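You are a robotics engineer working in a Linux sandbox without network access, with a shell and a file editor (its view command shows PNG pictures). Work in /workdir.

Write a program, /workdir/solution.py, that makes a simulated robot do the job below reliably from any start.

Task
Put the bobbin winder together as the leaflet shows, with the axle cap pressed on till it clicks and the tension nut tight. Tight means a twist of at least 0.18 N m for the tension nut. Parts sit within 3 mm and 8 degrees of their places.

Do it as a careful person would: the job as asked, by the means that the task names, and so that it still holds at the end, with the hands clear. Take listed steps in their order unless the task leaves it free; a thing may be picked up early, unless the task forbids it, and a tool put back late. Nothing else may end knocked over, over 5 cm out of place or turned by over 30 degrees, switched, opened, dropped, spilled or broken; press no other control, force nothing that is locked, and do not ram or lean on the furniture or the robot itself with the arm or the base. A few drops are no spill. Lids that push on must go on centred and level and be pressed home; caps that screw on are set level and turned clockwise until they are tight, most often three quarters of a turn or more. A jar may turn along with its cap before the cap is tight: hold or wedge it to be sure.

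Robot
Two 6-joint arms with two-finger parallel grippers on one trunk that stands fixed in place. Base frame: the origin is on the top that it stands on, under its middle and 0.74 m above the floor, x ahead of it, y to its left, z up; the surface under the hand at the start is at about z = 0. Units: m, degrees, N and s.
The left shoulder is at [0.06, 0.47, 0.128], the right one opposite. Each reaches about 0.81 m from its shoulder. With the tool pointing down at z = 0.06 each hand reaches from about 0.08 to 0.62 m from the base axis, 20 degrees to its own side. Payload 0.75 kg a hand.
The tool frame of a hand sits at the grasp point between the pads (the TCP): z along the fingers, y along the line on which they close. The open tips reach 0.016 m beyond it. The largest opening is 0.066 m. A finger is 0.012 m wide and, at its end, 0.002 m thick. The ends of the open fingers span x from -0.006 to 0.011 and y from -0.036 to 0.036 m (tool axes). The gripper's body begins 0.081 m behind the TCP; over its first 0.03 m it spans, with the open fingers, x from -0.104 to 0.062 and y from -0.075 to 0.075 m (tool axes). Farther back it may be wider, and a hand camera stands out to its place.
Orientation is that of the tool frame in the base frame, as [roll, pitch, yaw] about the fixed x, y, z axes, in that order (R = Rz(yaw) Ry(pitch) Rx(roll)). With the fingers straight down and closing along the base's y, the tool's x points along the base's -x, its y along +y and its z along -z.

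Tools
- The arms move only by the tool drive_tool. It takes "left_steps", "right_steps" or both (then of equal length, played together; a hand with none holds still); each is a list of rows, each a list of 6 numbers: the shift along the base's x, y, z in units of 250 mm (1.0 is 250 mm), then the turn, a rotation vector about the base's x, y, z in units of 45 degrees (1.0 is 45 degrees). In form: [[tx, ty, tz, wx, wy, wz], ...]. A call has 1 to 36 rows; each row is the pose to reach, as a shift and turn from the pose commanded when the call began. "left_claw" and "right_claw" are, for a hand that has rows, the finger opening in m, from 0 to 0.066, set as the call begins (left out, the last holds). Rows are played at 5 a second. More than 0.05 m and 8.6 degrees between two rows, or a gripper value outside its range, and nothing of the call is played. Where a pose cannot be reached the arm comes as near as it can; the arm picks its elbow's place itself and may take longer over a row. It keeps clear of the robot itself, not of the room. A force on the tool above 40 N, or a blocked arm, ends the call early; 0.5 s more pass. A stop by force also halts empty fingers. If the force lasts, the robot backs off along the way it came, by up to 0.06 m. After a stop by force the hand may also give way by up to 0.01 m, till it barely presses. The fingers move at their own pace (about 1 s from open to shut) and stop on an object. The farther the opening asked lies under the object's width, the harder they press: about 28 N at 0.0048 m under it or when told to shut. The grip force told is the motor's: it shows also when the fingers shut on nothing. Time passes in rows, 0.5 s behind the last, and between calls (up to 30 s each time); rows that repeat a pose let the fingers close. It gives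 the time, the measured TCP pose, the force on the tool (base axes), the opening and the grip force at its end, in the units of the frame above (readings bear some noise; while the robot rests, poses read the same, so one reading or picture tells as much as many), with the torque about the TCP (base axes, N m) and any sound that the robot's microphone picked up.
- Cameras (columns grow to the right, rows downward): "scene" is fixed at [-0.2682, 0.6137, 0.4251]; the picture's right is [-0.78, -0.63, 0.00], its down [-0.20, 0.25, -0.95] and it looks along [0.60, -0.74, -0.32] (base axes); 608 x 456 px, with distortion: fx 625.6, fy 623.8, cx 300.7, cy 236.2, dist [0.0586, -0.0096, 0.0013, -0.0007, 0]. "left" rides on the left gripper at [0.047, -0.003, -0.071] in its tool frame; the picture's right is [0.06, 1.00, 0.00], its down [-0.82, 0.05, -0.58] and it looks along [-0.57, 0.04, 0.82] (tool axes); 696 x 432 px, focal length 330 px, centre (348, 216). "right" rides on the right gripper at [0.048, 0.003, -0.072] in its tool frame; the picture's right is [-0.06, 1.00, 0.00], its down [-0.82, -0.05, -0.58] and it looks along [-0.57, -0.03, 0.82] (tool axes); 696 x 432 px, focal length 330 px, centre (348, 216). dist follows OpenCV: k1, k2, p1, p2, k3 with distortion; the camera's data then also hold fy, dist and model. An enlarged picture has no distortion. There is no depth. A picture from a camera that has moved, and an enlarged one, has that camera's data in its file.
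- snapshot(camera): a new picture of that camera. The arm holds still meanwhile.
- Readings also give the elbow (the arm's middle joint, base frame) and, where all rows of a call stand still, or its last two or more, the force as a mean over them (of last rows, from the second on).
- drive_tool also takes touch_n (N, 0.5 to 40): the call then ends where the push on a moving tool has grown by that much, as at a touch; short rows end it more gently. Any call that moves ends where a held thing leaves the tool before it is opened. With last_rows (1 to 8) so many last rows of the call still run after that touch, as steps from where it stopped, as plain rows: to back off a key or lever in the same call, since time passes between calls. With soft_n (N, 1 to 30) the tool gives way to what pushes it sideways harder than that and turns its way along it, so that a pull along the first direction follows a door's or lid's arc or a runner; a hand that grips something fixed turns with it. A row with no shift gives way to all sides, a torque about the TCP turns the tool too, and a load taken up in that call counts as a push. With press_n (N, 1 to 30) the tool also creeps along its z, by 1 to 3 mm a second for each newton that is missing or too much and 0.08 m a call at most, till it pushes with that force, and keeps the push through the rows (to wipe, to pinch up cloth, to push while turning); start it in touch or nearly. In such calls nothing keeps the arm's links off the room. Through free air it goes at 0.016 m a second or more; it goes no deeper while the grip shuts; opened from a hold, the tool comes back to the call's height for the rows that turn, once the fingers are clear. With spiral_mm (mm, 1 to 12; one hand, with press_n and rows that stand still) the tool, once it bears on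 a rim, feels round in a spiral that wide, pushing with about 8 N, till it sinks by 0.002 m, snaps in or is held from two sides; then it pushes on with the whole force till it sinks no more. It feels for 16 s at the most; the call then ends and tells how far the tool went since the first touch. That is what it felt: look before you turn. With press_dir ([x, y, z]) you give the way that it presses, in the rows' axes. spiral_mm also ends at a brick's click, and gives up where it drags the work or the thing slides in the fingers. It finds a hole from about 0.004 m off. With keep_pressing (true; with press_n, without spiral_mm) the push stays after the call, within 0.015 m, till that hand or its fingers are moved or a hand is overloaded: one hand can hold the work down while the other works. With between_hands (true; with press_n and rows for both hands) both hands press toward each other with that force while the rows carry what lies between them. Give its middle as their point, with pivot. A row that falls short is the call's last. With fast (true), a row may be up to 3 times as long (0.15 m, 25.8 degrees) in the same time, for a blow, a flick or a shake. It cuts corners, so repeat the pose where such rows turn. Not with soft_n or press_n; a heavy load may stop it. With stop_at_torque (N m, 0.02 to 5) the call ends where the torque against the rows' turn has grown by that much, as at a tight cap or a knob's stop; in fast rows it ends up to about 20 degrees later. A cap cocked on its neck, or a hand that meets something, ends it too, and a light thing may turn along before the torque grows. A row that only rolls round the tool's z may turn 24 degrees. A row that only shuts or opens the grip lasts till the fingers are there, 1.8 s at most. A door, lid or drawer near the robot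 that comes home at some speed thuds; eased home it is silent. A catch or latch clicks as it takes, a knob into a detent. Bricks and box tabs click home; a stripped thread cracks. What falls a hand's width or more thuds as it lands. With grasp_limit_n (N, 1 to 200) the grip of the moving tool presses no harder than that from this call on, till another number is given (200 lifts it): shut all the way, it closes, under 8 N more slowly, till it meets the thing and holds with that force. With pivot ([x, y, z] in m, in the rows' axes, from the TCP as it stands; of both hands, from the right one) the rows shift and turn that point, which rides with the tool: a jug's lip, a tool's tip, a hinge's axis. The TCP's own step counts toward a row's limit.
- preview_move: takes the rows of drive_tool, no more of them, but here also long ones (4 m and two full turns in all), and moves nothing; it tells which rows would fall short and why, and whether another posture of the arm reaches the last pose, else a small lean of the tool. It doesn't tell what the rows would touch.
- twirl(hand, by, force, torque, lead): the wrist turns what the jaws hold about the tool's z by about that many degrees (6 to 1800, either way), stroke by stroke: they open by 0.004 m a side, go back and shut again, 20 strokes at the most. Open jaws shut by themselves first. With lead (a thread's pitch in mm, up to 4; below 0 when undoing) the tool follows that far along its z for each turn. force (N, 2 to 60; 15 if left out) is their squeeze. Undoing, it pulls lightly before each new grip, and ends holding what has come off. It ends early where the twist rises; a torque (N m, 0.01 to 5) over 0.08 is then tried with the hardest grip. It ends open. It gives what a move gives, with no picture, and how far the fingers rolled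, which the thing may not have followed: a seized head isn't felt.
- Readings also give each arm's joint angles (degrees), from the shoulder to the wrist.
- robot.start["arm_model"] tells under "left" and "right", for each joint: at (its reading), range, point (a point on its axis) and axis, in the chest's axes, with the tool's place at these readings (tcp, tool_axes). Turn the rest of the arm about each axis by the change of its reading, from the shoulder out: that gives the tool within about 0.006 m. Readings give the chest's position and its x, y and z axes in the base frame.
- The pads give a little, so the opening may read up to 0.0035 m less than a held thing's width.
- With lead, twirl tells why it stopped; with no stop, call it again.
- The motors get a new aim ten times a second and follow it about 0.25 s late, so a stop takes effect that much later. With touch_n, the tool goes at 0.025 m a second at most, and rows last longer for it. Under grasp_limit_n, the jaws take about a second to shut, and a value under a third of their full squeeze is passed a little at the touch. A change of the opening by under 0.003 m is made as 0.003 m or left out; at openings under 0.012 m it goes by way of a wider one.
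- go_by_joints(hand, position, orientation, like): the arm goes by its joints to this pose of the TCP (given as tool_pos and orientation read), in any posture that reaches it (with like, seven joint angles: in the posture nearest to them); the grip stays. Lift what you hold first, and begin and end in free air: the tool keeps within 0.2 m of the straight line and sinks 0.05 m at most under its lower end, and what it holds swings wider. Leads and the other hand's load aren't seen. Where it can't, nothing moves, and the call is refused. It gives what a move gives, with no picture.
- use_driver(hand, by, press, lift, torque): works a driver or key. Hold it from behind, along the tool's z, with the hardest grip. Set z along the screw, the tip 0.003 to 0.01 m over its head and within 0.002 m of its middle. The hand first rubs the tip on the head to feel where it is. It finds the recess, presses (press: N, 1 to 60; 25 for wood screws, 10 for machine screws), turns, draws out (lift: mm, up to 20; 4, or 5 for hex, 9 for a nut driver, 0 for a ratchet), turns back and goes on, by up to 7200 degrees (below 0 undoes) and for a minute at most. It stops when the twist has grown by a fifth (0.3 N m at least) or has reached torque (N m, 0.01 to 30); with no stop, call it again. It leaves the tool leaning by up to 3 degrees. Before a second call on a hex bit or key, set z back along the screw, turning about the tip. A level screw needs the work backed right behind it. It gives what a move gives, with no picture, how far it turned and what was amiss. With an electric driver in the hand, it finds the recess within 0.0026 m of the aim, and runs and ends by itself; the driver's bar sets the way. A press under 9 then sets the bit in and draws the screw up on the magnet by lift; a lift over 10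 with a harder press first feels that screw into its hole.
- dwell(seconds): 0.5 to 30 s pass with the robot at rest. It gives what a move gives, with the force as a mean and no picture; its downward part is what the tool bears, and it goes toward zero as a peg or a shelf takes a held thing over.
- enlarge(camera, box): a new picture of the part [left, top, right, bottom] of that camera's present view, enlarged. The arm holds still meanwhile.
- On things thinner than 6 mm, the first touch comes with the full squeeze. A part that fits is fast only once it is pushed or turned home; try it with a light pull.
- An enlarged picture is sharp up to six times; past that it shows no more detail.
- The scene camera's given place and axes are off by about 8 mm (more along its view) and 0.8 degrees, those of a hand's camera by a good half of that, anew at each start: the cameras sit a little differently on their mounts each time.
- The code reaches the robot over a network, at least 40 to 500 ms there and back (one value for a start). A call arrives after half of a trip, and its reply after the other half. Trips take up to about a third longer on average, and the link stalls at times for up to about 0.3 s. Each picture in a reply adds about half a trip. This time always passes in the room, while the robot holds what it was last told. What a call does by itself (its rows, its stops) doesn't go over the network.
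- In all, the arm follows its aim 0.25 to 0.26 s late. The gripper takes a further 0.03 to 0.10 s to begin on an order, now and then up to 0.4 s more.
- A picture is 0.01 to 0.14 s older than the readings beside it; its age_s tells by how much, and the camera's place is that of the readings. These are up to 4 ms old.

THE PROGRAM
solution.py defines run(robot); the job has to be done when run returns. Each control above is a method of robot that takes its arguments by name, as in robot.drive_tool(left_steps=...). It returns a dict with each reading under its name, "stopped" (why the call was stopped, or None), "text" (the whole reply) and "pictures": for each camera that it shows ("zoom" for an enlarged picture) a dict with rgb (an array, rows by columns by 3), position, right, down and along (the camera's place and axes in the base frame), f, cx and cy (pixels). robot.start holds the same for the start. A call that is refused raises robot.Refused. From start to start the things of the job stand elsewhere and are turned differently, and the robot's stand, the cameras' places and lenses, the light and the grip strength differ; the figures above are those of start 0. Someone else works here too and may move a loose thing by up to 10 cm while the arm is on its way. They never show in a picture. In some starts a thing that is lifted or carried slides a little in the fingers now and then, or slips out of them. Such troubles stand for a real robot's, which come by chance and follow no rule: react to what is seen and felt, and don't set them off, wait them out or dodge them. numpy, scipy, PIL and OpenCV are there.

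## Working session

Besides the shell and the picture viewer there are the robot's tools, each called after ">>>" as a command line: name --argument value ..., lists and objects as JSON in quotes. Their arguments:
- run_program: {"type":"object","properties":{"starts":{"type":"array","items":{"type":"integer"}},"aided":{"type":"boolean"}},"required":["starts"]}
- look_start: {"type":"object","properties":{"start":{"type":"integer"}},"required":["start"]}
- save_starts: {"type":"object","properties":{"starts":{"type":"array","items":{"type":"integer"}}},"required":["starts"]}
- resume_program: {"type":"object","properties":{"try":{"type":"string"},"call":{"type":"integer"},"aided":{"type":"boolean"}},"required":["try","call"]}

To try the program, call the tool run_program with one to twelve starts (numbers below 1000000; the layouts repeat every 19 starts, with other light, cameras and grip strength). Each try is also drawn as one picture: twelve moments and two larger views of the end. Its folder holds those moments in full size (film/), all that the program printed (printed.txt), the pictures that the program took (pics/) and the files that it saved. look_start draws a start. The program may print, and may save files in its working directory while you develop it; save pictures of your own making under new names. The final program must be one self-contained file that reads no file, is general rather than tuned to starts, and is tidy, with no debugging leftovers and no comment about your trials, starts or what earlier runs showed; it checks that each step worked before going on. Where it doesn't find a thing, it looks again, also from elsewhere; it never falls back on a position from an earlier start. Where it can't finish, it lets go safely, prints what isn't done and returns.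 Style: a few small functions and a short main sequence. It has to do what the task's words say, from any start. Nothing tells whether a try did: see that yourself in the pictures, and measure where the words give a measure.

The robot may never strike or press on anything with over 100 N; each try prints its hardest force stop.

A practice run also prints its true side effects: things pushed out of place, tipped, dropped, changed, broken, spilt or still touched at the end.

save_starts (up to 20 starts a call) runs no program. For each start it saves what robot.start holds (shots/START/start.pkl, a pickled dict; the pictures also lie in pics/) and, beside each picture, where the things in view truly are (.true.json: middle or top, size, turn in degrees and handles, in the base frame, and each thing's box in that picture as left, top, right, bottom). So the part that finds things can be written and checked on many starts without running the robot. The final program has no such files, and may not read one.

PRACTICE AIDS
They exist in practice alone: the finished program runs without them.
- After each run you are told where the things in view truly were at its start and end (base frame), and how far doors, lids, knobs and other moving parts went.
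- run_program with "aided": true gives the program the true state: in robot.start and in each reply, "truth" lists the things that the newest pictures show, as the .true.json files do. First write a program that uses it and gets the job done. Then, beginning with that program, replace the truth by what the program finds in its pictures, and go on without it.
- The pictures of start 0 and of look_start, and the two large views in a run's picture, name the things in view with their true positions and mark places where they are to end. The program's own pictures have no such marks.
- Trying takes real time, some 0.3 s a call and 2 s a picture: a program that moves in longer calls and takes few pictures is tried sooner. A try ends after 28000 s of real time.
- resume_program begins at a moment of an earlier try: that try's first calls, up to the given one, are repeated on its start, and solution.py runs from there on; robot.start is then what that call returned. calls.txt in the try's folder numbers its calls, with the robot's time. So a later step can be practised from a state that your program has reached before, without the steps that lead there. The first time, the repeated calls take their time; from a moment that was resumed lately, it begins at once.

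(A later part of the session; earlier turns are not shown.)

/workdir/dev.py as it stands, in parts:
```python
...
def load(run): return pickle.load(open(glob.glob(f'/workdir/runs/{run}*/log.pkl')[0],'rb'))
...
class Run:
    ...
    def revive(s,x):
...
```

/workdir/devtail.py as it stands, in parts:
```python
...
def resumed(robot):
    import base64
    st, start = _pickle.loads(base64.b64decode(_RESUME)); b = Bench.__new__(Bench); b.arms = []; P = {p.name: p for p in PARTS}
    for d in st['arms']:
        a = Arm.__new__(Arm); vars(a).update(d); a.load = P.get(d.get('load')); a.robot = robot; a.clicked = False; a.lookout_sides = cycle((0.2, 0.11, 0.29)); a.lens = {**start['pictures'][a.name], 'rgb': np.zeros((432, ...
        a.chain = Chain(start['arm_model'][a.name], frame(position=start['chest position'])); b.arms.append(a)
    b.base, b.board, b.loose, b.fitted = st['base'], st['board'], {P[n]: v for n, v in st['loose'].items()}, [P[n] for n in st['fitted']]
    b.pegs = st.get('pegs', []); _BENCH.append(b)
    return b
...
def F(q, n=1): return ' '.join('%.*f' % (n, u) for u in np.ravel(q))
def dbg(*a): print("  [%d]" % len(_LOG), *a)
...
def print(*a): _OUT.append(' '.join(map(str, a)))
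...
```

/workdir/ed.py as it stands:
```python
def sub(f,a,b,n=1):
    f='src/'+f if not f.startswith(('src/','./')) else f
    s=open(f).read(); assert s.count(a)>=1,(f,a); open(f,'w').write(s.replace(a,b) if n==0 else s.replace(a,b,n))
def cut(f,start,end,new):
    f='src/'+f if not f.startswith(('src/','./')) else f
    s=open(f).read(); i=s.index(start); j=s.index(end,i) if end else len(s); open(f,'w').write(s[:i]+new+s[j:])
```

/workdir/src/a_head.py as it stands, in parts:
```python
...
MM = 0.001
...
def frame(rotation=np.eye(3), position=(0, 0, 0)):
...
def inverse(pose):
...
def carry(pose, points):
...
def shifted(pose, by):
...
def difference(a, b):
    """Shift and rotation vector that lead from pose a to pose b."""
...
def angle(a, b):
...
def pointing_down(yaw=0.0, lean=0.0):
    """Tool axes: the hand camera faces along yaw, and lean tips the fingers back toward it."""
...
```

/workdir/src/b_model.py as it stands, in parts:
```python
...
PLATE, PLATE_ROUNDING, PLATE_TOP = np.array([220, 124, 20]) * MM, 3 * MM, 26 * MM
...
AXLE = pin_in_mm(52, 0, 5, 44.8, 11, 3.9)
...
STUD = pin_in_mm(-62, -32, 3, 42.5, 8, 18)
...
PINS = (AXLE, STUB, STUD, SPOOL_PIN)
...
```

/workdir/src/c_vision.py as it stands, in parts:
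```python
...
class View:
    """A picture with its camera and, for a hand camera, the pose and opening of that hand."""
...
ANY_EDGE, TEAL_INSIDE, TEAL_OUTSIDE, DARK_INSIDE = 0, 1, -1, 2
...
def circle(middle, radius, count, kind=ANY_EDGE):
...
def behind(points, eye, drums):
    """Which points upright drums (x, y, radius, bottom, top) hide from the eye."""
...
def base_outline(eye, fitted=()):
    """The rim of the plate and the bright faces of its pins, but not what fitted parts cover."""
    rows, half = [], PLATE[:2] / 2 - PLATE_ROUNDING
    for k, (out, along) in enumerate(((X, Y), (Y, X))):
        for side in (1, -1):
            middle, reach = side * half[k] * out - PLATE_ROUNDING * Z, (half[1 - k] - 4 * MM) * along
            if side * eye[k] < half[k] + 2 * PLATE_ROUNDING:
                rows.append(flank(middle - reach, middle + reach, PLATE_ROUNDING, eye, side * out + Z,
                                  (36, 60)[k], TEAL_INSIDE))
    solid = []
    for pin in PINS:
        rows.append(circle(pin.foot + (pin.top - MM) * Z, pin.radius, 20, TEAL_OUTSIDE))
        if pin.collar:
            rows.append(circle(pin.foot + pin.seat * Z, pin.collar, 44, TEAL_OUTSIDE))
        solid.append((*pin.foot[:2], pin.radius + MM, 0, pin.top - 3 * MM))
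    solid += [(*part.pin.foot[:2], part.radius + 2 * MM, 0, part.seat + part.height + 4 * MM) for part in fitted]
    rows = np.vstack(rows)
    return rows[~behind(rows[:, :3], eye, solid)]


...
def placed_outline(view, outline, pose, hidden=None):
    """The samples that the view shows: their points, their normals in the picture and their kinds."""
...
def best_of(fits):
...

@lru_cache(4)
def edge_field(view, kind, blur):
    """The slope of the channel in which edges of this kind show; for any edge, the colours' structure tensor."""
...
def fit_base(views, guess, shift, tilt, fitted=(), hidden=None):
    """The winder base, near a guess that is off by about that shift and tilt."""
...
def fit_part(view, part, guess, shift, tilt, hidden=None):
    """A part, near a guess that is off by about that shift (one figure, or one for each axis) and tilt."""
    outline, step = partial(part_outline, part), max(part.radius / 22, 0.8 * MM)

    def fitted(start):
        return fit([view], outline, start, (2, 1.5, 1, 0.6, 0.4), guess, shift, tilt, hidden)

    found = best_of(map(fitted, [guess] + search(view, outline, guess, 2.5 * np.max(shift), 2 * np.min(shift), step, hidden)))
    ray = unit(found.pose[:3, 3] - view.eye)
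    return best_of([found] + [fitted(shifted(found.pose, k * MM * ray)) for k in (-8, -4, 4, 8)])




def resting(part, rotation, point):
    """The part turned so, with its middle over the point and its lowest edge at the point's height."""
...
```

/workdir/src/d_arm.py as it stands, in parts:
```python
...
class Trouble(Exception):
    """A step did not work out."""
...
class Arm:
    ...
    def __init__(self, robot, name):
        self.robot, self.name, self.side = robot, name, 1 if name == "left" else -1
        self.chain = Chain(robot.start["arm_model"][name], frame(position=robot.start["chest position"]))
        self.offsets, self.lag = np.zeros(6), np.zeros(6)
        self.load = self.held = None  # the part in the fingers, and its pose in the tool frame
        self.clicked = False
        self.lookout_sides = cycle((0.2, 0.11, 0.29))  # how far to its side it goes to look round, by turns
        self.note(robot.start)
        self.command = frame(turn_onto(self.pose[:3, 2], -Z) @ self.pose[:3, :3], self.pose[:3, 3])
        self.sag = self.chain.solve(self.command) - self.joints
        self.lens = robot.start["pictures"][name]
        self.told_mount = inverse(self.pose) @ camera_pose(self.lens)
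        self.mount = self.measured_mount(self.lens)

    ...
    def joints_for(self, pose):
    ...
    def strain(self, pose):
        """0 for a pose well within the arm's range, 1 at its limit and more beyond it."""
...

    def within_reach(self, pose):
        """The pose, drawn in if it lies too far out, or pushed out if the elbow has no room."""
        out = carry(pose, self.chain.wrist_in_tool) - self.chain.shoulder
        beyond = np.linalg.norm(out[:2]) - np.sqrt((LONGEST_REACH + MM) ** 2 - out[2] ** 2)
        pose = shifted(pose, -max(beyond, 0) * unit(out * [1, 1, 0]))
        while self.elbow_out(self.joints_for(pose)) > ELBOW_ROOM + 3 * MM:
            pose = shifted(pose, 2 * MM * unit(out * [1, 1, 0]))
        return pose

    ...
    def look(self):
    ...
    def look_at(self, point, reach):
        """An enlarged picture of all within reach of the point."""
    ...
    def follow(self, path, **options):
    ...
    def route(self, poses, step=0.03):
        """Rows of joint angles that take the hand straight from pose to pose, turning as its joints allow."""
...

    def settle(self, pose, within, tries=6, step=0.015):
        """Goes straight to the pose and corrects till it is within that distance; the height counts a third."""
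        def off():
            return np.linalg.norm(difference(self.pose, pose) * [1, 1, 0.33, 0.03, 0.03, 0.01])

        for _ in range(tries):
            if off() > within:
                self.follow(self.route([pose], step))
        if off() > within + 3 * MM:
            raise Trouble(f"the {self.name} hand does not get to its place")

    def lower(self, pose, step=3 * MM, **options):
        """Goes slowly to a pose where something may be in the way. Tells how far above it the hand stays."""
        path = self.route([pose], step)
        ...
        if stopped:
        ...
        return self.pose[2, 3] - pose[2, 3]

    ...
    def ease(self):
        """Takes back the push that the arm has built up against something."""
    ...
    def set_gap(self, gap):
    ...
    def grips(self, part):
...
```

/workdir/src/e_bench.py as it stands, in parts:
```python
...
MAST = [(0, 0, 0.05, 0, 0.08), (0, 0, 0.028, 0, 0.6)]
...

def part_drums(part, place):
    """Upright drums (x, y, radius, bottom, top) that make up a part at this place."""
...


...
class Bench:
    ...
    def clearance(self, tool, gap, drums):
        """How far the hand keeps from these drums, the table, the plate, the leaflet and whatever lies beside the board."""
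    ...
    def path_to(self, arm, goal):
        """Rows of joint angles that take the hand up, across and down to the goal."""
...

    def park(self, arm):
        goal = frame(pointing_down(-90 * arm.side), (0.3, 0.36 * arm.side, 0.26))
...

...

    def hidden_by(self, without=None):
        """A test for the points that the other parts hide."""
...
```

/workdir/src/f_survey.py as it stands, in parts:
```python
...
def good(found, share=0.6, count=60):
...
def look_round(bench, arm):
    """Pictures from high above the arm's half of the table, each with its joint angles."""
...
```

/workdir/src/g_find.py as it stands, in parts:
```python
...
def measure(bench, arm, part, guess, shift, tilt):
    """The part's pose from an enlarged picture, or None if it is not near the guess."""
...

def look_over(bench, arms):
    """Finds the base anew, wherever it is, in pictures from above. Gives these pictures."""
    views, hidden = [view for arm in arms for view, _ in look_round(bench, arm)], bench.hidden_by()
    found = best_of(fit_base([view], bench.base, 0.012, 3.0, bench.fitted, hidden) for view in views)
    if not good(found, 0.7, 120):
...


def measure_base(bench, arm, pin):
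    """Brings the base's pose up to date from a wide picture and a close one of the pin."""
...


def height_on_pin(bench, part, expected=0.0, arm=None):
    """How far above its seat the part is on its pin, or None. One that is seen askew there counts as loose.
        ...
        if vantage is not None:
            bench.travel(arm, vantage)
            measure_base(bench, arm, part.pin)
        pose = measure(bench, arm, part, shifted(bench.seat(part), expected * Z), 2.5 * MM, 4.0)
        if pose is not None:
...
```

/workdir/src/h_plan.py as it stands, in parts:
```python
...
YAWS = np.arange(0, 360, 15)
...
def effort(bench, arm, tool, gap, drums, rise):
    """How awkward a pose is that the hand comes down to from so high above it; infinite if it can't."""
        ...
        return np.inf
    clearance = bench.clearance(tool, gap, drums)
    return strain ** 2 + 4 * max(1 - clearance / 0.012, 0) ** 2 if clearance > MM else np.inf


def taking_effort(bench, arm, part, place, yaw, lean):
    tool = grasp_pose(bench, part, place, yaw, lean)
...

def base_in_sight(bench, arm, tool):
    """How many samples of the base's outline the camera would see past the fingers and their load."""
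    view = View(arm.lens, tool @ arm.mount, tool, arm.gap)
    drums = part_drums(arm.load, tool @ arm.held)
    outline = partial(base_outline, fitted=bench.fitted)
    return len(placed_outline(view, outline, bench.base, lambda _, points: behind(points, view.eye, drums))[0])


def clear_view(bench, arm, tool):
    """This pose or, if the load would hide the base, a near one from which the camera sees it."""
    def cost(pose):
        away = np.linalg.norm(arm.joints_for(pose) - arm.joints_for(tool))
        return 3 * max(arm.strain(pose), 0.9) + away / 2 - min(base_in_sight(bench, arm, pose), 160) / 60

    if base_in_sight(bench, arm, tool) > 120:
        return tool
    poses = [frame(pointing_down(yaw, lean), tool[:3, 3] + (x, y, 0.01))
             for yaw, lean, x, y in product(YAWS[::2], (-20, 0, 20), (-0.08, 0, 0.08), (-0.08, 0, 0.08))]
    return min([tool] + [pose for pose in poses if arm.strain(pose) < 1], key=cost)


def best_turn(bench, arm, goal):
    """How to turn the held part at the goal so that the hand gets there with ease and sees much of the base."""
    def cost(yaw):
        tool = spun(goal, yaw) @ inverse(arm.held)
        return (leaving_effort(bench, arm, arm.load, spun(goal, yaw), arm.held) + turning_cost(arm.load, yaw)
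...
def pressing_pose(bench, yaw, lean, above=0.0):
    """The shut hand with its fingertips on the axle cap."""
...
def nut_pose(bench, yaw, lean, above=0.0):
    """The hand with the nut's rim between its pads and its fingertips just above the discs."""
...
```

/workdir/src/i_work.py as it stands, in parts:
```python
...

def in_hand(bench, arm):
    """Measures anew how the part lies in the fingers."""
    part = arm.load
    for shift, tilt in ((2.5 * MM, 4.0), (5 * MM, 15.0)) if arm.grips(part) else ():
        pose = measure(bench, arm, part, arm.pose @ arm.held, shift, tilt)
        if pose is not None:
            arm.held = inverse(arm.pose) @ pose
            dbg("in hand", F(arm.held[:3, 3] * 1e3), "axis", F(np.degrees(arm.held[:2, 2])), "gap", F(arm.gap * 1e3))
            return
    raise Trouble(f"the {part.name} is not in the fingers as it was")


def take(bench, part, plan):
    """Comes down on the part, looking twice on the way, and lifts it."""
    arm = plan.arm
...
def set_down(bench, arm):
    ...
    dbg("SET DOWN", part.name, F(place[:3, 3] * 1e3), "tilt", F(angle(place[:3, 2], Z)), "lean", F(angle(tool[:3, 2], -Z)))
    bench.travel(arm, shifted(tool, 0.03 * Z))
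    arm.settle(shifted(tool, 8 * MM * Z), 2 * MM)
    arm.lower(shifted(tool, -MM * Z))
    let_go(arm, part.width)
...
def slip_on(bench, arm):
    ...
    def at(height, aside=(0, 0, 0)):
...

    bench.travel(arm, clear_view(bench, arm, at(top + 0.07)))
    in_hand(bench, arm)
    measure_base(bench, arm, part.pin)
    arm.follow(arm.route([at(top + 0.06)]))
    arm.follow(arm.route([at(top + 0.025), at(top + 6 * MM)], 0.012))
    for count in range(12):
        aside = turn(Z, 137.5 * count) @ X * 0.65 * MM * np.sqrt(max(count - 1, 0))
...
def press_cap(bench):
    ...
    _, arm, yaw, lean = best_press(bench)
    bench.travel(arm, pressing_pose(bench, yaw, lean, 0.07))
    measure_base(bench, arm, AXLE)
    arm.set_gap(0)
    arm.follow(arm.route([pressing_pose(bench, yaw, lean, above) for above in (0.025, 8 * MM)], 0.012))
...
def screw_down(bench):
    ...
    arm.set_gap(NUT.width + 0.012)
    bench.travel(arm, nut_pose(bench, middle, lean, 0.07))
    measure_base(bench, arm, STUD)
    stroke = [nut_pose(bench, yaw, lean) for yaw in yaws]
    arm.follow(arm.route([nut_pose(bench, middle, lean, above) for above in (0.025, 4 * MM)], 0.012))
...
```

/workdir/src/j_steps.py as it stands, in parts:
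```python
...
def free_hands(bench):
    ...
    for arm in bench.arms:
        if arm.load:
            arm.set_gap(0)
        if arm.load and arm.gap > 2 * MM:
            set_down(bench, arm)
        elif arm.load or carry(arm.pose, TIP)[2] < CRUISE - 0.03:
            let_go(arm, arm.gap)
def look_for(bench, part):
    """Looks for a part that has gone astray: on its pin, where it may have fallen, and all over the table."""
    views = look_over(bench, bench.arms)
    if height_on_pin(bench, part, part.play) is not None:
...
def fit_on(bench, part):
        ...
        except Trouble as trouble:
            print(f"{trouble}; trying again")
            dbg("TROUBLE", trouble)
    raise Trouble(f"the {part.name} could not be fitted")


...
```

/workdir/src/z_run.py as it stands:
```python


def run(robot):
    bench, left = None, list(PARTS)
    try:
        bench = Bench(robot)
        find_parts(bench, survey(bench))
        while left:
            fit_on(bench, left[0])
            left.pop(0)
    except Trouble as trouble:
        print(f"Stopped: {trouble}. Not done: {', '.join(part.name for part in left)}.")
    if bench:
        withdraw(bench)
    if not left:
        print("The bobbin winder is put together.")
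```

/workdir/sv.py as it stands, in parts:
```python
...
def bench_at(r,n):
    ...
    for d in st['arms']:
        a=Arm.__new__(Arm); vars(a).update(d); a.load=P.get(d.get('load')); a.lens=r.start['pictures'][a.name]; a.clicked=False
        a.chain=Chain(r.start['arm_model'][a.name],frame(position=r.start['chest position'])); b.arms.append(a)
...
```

```bash
cd /workdir && rm -rf src_bak3 && cp -r src src_bak3 && cat > e1.py <<'E'
from ed import *
cut('e_bench.py','@lru_cache\ndef hand_points','def part_drums','''def box_points(low, high, spacing):
    """Points on the faces of a box."""
    points = np.array(list(product(*(np.linspace(a, b, int((b - a) / spacing) + 2) for a, b in zip(low, high)))))
    return points[((points == low) | (points == high)).any(1)]


@lru_cache
def hand_points(gap):
    """Points all over the fingers, the gripper's body, the camera and the wrist, in the tool frame."""
    fingers = [(x, side * (gap / 2 / MM + y), 16 - up) for up in (0, 4, 8, 13, 19, 26, 33, 41, 50, 59, 68, 77, 87)
               for x in np.linspace(-1.8 - 0.36 * up, 7.8 + 0.2 * min(up, 40), 3 + up // 14)
               for y in np.linspace(0, min(1.6 + 0.437 * up, 30), 2 + up // 18) for side in (1, -1)]
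    return MM * np.vstack([fingers, box_points((-40, -75, -111), (45, 75, -78), 10),
                           box_points((-104, -30, -150), (-40, 30, -78), 11), box_points((30, -25, -125), (72, 25, -63), 11),
                           box_points((-45, -45, -240), (45, 45, -111), 31)])


''')
sub('c_vision.py','''    solid = []
    for pin in PINS:
        rows.append(circle(pin.foot + (pin.top - MM) * Z, pin.radius, 20, TEAL_OUTSIDE))
        if pin.collar:
            rows.append(circle(pin.foot + pin.seat * Z, pin.collar, 44, TEAL_OUTSIDE))
        solid.append((*pin.foot[:2], pin.radius + MM, 0, pin.top - 3 * MM))
    solid += [(*part.pin.foot[:2], part.radius + 2 * MM, 0, part.seat + part.height + 4 * MM) for part in fitted]
    rows = np.vstack(rows)
    return rows[~behind(rows[:, :3], eye, solid)]
''','''    pins = [(*pin.foot[:2], pin.radius + MM, 0, pin.top - 3 * MM) for pin in PINS]
    parts = [(*part.pin.foot[:2], part.radius + 2 * MM, 0, part.seat + part.height + 4 * MM) for part in fitted]
    faces = np.vstack([circle(pin.foot + (pin.top - MM) * Z, pin.radius, 20, TEAL_OUTSIDE) for pin in PINS]
                      + [circle(pin.foot + pin.seat * Z, pin.collar, 44, TEAL_OUTSIDE) for pin in PINS if pin.collar])
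    backdrop = eye + (faces[:, :3] - eye) * eye[2] / (eye[2] - faces[:, 2:3])
    rows = np.vstack(rows + [faces[(abs(backdrop[:, :2]) < PLATE[:2] / 2).all(1) & ~behind(backdrop, eye, parts)]])
    return rows[~behind(rows[:, :3], eye, pins + parts)]
''')
sub('c_vision.py','"""The rim of the plate and the bright faces of its pins, but not what fitted parts cover."""','"""The rim of the plate and the bright faces of its pins where they show against it."""')
sub('c_vision.py','''k in (-8, -4, 4, 8)])




def resting''','''k in (-8, -4, 4, 8)])


def resting''')
E
python3 e1.py; cat > t10.py <<'E'
from sv import *
import sys,time
# refit all measure_base fits
for d in sorted(glob.glob('runs/033_*')):
    r=Run(d); out=[]
    S=pickle.load(open(r.dir+'/states.pkl','rb'))
    for name,n,a,k,res,t in r.trace:
        if name=='fit_base' and len(a[0])==2 and a[2]==0.003:
            a=r.revive(a); b=bench_at(r,n-1)
            f=fit_base(a[0],a[1],a[2],a[3],a[4],b.hidden_by())
            out.append('%.2f/%d>%.2f/%d(%.1f,sd%.1f)'%(res[1],res[2],f.share,f.count,np.linalg.norm(difference(res[0],f.pose)[:3])*1e3,np.sqrt(np.diag(f.spread)[:3].max())*1e3))
    print(d,*out)
print(len(hand_points(0.03)))
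E
python3 t10.py
```

```text
runs/033_start57 0.89/374>0.91/374(0.0,sd0.1) 0.89/125>0.93/121(0.1,sd0.5) 0.90/224>0.94/224(0.0,sd0.1) 0.82/140>0.82/140(0.0,sd0.3) 0.76/180>0.75/167(0.0,sd0.2) 0.80/185>0.99/151(0.1,sd0.4) 0.79/138>1.00/135(0.0,sd0.3) 0.81/189>1.00/161(0.1,sd0.3) 0.97/190>0.97/190(0.0,sd0.2) 1.00/67>1.00/67(0.0,sd2.7) 0.93/148>1.00/141(0.3,sd0.2) 0.97/129>0.97/129(0.0,sd0.2) 0.93/197>0.97/186(0.0,sd0.3) 0.97/155>0.97/155(0.0,sd0.4)
runs/033_start59 0.89/353>0.89/353(0.0,sd0.1) 0.72/96>1.00/94(0.0,sd1.8) 0.86/190>0.86/190(0.0,sd0.1) 0.72/173>0.72/173(0.0,sd0.2) 0.80/128>1.00/121(0.1,sd0.3) 0.62/130>0.79/114(0.0,sd0.2) 0.79/167>0.95/162(0.0,sd0.4) 0.75/129>1.00/112(2.2,sd2.0) 0.48/94>0.74/96(0.0,sd0.2) 0.44/85>0.73/89(0.3,sd0.2) 0.50/92>0.73/93(0.3,sd0.2) 0.48/95>0.73/94(0.0,sd0.2) 0.80/170>0.98/169(0.0,sd0.4) 0.73/127>0.98/110(2.2,sd2.0) 0.53/107>0.75/100(0.3,sd0.2)
runs/033_start65 0.91/382>0.91/382(0.0,sd0.1) 0.91/158>0.94/145(0.1,sd0.3) 0.90/212>0.90/212(0.0,sd0.1) 0.80/246>0.80/246(0.0,sd0.2) 0.83/197>0.99/197(0.0,sd0.4) 0.08/22>0.09/22(0.0,sd0.9) 0.87/124>1.00/102(0.1,sd2.3) 0.95/155>0.91/128(0.2,sd0.3) 0.94/160>0.97/144(0.1,sd0.2) 1.00/144>1.00/113(0.2,sd0.3)
runs/033_start71 0.89/353>0.89/353(0.0,sd0.1) 0.99/194>0.99/194(0.0,sd0.5) 0.80/189>0.96/189(0.0,sd0.3) 0.86/231>0.86/231(0.0,sd0.2) 0.90/240>0.90/240(0.0,sd0.2) 0.77/149>0.97/149(0.0,sd0.5) 0.80/106>0.82/106(0.0,sd0.4) 1.00/73>1.00/73(0.0,sd3.0) 0.99/166>0.99/166(0.0,sd0.2) 0.95/118>0.95/118(0.0,sd0.3) 0.87/148>0.83/108(0.1,sd0.4)
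1520
```

```bash
cd /workdir && cat > e2.py <<'E'
from ed import *
cut('h_plan.py','def base_in_sight','def best_turn','''def base_in_sight(bench, arm, tool):
    """How many samples of the base's outline the camera would see past the fingers and their load."""
    view = View(arm.lens, tool @ arm.mount, tool, arm.gap)
    drums = part_drums(arm.load, tool @ arm.held) if arm.load else []
    outline = partial(base_outline, fitted=bench.fitted)
    return len(placed_outline(view, outline, bench.base, lambda _, points: behind(points, view.eye, drums))[0])


def clear_views(bench, arm, tool):
    """Poses for seeing the base: this one unless too much is hidden, then near ones that face other ways."""
    def cost(pose):
        away = np.linalg.norm(arm.joints_for(pose) - arm.joints_for(tool))
        return 3 * max(arm.strain(pose), 0.9) + away / 2 - min(base_in_sight(bench, arm, pose), 160) / 60

    given = [tool] * (base_in_sight(bench, arm, tool) > 90)
    yield from given
    near = (frame(pointing_down(yaw, lean), tool[:3, 3] + (x, y, 0.01))
            for yaw, lean, x, y in product(YAWS[::2], (-20, 0, 20), (-0.08, 0, 0.08), (-0.08, 0, 0.08)))
    for pose in sorted((pose for pose in near if np.isfinite(effort(bench, arm, pose, arm.gap, MAST, 0))), key=cost):
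        if all(angle(pose[:3, 1], other[:3, 1]) > 40 for other in given):
            given.append(pose)
            yield pose


''')
sub('h_plan.py','''    clearance = bench.clearance(tool, gap, drums)
    return strain ** 2 + 4 * max(1 - clearance / 0.012, 0) ** 2 if clearance > MM else np.inf
''','''    clearance = bench.clearance(tool, gap, drums)
    if clearance < MM:
        return np.inf
    return strain ** 2 + 2 * strain ** 10 + 4 * max(1 - clearance / 0.012, 0) ** 2 + 3 * arm.mishaps_near(tool)
''')
sub('d_arm.py','''        self.clicked = False
        self.lookout''','''        self.clicked = False
        self.mishaps = []  # the poses in which a step has failed
        self.lookout''')
sub('d_arm.py','''    def within_reach(''','''    def mishaps_near(self, pose):
        weights = 1, 1, 0.3, 0.08, 0.08, 0.08
        return sum(np.linalg.norm(difference(mishap, pose) * weights) < 0.035 for mishap in self.mishaps)

    def within_reach(''')
cut('d_arm.py','    def settle(','    def lower(','''    def settle(self, pose, within):
        """Goes straight to the pose and corrects till it is within that distance; the height counts a third."""
        def off(pose):
            return np.linalg.norm(difference(pose, aim) * [1, 1, 0.33, 0.03, 0.03, 0.01])

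        aim, sag = self.within_reach(pose), self.sag
        if off(pose) > within + 2 * MM:
            raise Trouble(f"the {self.name} hand cannot reach its place")
        for _ in range(6):
            if off(self.pose) > within:
                self.follow(self.route([aim], 0.015))
        if off(self.pose) > within + 3 * MM:
            self.sag = sag
            self.ease()
            raise Trouble(f"the {self.name} hand does not get to its place")

''')
cut('e_bench.py','    def park(','    def hidden_by','''    def go(self, arm, goal, unless_within):
        if np.linalg.norm(difference(arm.pose, goal) * [1, 1, 1, 0.1, 0.1, 0.1]) > unless_within:
            arm.follow(self.path_to(arm, goal))

    def park(self, arm):
        self.go(arm, frame(pointing_down(-90 * arm.side), (0.3, 0.36 * arm.side, 0.26)), 0.03)

    def travel(self, arm, goal):
        """Takes the other hand out of the way and this one to the goal."""
        self.park(self.arms[arm is self.arms[0]])
        self.go(arm, goal, 0.012)

''')
cut('g_find.py','def look_over','    found = best_of(fit_base([view], bench.base, 0.012','''def look_over(bench):
    """Finds the base anew, wherever it is, in pictures from above. Gives these pictures."""
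    views, hidden = [view for arm in bench.arms for view, _ in look_round(bench, arm)], bench.hidden_by()
''')
cut('g_find.py','def measure_base','def height_on_pin','''def measure_base(bench, arm, pin, tool):
    """Brings the base's pose up to date from wide pictures and close ones of the pin, taken at or near this pose."""
    seen = False
    for pose in islice(clear_views(bench, arm, tool), 3):
        bench.travel(arm, pose)
        views = [arm.look(), arm.look_at(carry(bench.base, pin.foot + pin.top / 2 * Z), 0.06)]
        for shift, most_doubt in ((3 * MM, 3 * MM), (0.012, 1.5 * MM)):
            found = fit_base(views, bench.base, shift, (0.4, 0.4, 4.0), bench.fitted, bench.hidden_by())
            doubt = np.sqrt(np.diag(found.spread)[:3].max())
            dbg("base moved", F(difference(bench.base, found.pose)[:3] * 1e3), F(np.degrees(difference(bench.base, found.pose)[3:]), 2), "share", F(found.share, 2), found.count, "sd", F(np.sqrt(np.diag(found.spread))[:3] * 1e3, 2), "sight", base_in_sight(bench, arm, pose))
            if good(found) and doubt < most_doubt and abs(found.pose[2, 3] - PLATE_TOP) < 6 * MM:
                bench.base, seen = found.pose, True
                if doubt < MM:
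                    return
                break
    if not seen:
        look_over(bench)
        raise Trouble("the winder base was not seen where it had been")


''')
sub('g_find.py','''            bench.travel(arm, vantage)
            measure_base(bench, arm, part.pin)
''','''            measure_base(bench, arm, part.pin, vantage)
            bench.travel(arm, vantage)
''')
sub('i_work.py','''    bench.travel(arm, clear_view(bench, arm, at(top + 0.07)))
    in_hand(bench, arm)
    measure_base(bench, arm, part.pin)
    arm.follow(arm.route([at(top + 0.06)]))
    arm.follow(arm.route([at(top + 0.025), at(top + 6 * MM)], 0.012))
''','''    measure_base(bench, arm, part.pin, at(top + 0.07))
    bench.travel(arm, at(top + 0.07))
    in_hand(bench, arm)
    arm.follow(arm.route([at(top + 0.025), at(top + 6 * MM)], 0.012))
''')
sub('i_work.py','''    bench.travel(arm, pressing_pose(bench, yaw, lean, 0.07))
    measure_base(bench, arm, AXLE)
''','''    measure_base(bench, arm, AXLE, pressing_pose(bench, yaw, lean, 0.07))
    bench.travel(arm, pressing_pose(bench, yaw, lean, 0.07))
''')
sub('i_work.py','''    bench.travel(arm, nut_pose(bench, middle, lean, 0.07))
    measure_base(bench, arm, STUD)
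''','''    measure_base(bench, arm, STUD, nut_pose(bench, middle, lean, 0.07))
    bench.travel(arm, nut_pose(bench, middle, lean, 0.07))
''')
sub('i_work.py','''    bench.travel(arm, shifted(tool, 0.03 * Z))
    arm.settle(shifted(tool, 8 * MM * Z), 2 * MM)
''','''    bench.travel(arm, shifted(tool, 0.04 * Z))
    arm.settle(shifted(tool, 0.025 * Z), 3 * MM)
''')
sub('j_steps.py','look_over(bench, bench.arms)','look_over(bench)')
sub('j_steps.py','''            print(f"{trouble}; trying again")
''','''            print(f"{trouble}; trying again")
            for arm in bench.arms:
                arm.mishaps.append(arm.pose)
''')
sub('./sv.py',"a.clicked=False","a.clicked=False; a.mishaps=d.get('mishaps',[])")
E
python3 e2.py && cat lay.py t6.py | head -70
```

```text
from dev import *
import json
NAMES=dict(zip(('tyred spindle', 'crank wheel', 'axle cap', 'tension disc', 'tension disc2', 'tension nut', 'brass bobbin', 'spool felt', 'thread spool'),PARTS))
def layout(n):
    st=pickle.load(open(f'shots/{n}/start.pkl','rb')); T={}; D={}
    for c in ('scene','left','right'):
        th=json.load(open(f'shots/{n}/pics/000_{c}.true.json'))['things']
        for t in th:
            if t['name']=='bobbin winder board': T[t['name']]=t
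        for t in th:
            if t['name']=='tension disc': D[round(t['centre'][1],2)]=t
            else: T[t['name']]=t
    D=[D[k] for k in sorted(D)]; T['tension disc']=D[0]; T['tension disc2']=D[-1]
    if 'bobbin winder board' not in T: T['bobbin winder board']=dict(yaw=-90,centre=[D[0]['centre'][0],D[0]['centre'][1]-.18])
    b=Bench.__new__(Bench); b.arms=[]
    for name in('left','right'):
        a=Arm.__new__(Arm); a.name=name; a.side=1 if name=='left' else -1
        a.chain=Chain(st['arm_model'][name],frame(position=st['chest position'])); a.offsets=np.zeros(6); a.lag=np.zeros(6); a.clicked=False; a.note(st)
        a.lens=st['pictures'][name]; a.mount=a.told_mount=inverse(a.pose)@camera_pose(a.lens); b.arms.append(a)
    t=T['winder base']; R=turn(Z,t['yaw']); b.base=frame(R,(*t['centre'][:2],PLATE_TOP))
    t=T['bobbin winder board']; b.board=frame(turn(Z,t['yaw']+90),(*t['centre'][:2],0))
    b.loose={p:frame(turn(Z,T[k]['yaw']),(*T[k]['centre'][:2],T[k]['foot_top_z'][0])) for k,p in NAMES.items() if k in T}; b.fitted=[]
    return b,T
if __name__=='__main__':
  for n in range(19):
    b,T=layout(n); stud=carry(b.base,STUD.foot+0.046*Z)
    def st(p): return [a.strain(frame(pointing_down(90*a.side*-1),p)) for a in b.arms]
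    sh=[(np.hypot(x,y),x,y) for x in np.arange(-.08,.081,.005) for y in np.arange(-.08,.081,.005) if min(st(stud+[x,y,0]))<.6]
    print(n,len(b.loose),'base',F(b.base[:2,3]*1e3,0),F(heading(b.base[:3,0]),0),'stud',F(stud[:2]*1e3,0),'strain',F(st(stud),2),'shift',F(np.array(min(sh))*1e3,0))
from lay import *
import time,sys
for n in map(int,sys.argv[1:]) if sys.argv[1:] else range(19):
    b,T=layout(n); b.pegs=[]
    for a in b.arms: a.load=None
    t=time.time(); out=f'{n} '
    for part in PARTS:
        if part in b.loose:
            p=best_plan(b,part,b.loose[part],b.seat(part)); out+=f'| {part.name.split()[-1][:3]} '+(f'{p.arm.name[0]}{p.lean} {p.effort:.1f}' if p else 'NONE'); del b.loose[part]
        b.fitted.append(part)
        if part is CAP: p=best_press(b); out+=f' P{p.arm.name[0]}{p.lean} {p.effort:.1f}'
        if part is NUT: p=best_stroke(b); out+=f' S{p.arm.name[0]}{p.lean} {len(p.yaw)*7.5-7.5:.0f}'
    print(out,'t %.0f'%(time.time()-t))
```

```bash
cd /workdir && cat > e3.py <<'E'
from ed import *
cut('i_work.py','def in_hand','def take','''def in_hand(bench, arm):
    """Measures anew how the part lies in the fingers, and checks that they still have it where they took it."""
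    part = arm.load
    for shift, tilt in ((2.5 * MM, 4.0), (6 * MM, 15.0)) if arm.gap > 2 * MM else ():
        pose = measure(bench, arm, part, arm.pose @ arm.held, shift, tilt)
        if pose is not None:
            arm.held = inverse(arm.pose) @ pose
            dbg("in hand", F(arm.held[:3, 3] * 1e3), "axis", F(np.degrees(np.arcsin(arm.held[:2, 2]))), "gap", F(arm.gap * 1e3))
            if arm.grips(part):
                return
    raise Trouble(f"the {part.name} is not in the fingers as it was")


''')
sub('j_steps.py','''        if arm.load:
            arm.set_gap(0)
        if arm.load and''','''        if arm.load:
            arm.set_gap(0)
            with suppress(Trouble):
                in_hand(bench, arm)
        if arm.load and''')
sub('./lay.py',"a.clicked=False;","a.clicked=False; a.mishaps=[];")
E
python3 e3.py; (python3 t6.py 0 1 2 3 4 5 6 7 8 9 > v/p1.txt & python3 t6.py 10 11 12 13 14 15 16 17 18 > v/p2.txt; wait); cat v/p1.txt v/p2.txt
```

```text
0 | spi r0 0.0| whe r12 0.4| cap r12 0.4 Pl0 0.4| dis l0 0.2| dis l0 0.2| nut l24 1.5 Sr0 315| bob r0 0.0| fel l12 0.4| spo r12 0.8 t 4
1 | spi r12 0.6| whe r0 0.1| cap r-34 5.6 Pr0 0.0| dis l0 0.1| dis l0 0.1 Sl0 308| bob r0 0.0| fel l0 0.0| spo r12 0.4 t 3
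2 | spi r24 1.6| whe r0 0.0| cap r24 1.4 Pr0 0.0| dis l12 1.3| dis l24 1.5| nut l24 1.5 Sr0 308| bob r0 0.0| fel l-34 5.0| spo r24 1.7 t 5
3 | spi r0 0.3| whe r0 0.0| cap r12 0.5 Pr0 0.0| dis l0 0.0| dis l0 0.0| nut l12 0.4 Sr0 315| bob r0 0.0| fel l0 0.0| spo l0 0.2 t 4
4 | spi l24 1.7| whe r0 0.1| cap r34 3.1 Pr0 0.0| dis l0 0.0| dis l0 0.0| nut l0 0.0 Sl0 315| bob r0 0.2| fel l0 0.0| spo l12 0.5 t 3
5 | spi r12 0.4| whe r0 0.0| cap r12 0.8 Pr0 0.0| dis l24 1.5| dis l24 1.5| nut l24 1.5 Sr0 315| bob r0 0.0| fel r-44 5.5| spo r12 0.6 t 5
6 | spi r12 0.5| whe r0 0.0| cap r24 1.4 Pr0 0.0| dis l0 0.2| dis l0 0.2| nut l0 0.3 Sl0 308| bob r0 0.0| fel l0 0.0| spo r0 0.2 t 3
7 | spi r12 1.3| whe r0 0.0| cap r0 0.3 Pr0 0.0| dis l0 0.0| dis l0 0.0| nut r34 5.5 Sl0 315| bob r0 0.0| fel l0 0.0| spo r0 0.1 t 4
8 | spi r12 0.6| whe r12 0.9| cap r24 1.5 Pl12 1.0| dis l0 0.1| dis l0 0.0| nut l24 2.8 Sl0 308| bob r0 0.4| fel l0 0.0| spo l0 0.0 t 4
9 | spi r34 3.3| whe r12 1.0| cap r24 1.5 Pl0 0.0| dis l0 0.2| dis l0 0.3| nut l12 0.4 Sl0 308| bob r12 0.4| fel l12 0.4| spo r12 1.2 t 4
10 | spi r12 0.4| whe r0 0.0| cap r24 1.5 Pl0 0.0| dis l-24 1.9| dis l24 1.6| nut l24 1.5 Sl26 98| bob r12 0.4| fel l12 0.5| spo l12 0.7 t 4
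11 | spi r12 1.1| whe r0 0.1| cap r34 3.3 Pr0 0.0| dis l0 0.0| dis l0 0.0| nut l12 0.4 Sl0 315| bob r0 0.2| fel l0 0.0| spo l0 0.0 t 3
12 | spi r12 0.4| whe r0 0.3| cap r24 1.9 Pl0 0.0| dis l0 0.0| dis l0 0.0| nut l0 0.0 Sl0 315| bob r12 0.4| fel l12 0.4| spo l12 0.6 t 3
13 | spi r12 0.4| whe r12 0.5| cap r34 3.1 Pr12 0.8| dis l0 0.0| dis l0 0.0| nut l0 0.0 Sl0 308| bob r0 0.0| fel l0 0.2| spo l12 0.5 t 4
14 | spi r24 1.5| whe r-34 10.9| cap l0 0.0 Pl0 0.0| dis l-24 1.8| dis l24 1.6| nut r12 0.7 Sr-20 128| bob r24 1.5| fel l12 0.4| spo l12 0.5 t 5
15 | spi r12 0.7| whe r12 0.6| cap r12 0.4 Pl0 0.0| dis l0 0.0| dis l0 0.0| nut l12 0.6 Sl0 308| bob r12 0.4| fel l0 0.0| spo l0 0.2 t 3
16 | whe r0 0.1| cap r12 0.4 Pr0 0.0| dis l12 0.4| dis l0 0.4| nut l12 1.3 Sr0 315| fel l12 0.4| spo l12 0.4 t 3
17 | spi r0 0.2| whe r0 0.1| cap r0 0.4 Pr0 0.0| dis l0 0.0| dis l0 0.0| nut l0 0.0 Sl0 315| bob r0 0.0| fel l0 0.0| spo r0 0.3 t 3
18 | spi r0 0.1| whe r0 0.1| cap r24 1.5 Pr0 0.0| dis l0 0.0| dis l0 0.0| nut l12 0.5 Sl0 308| bob r0 0.1| fel l0 0.0| spo l0 0.1 t 3
```

```bash
cd /workdir && sed -i 's/a.clicked = False;/a.clicked = False; a.mishaps = d.get("mishaps", []);/' devtail.py && python3 build.py dev
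```

```text
1713 lines
```

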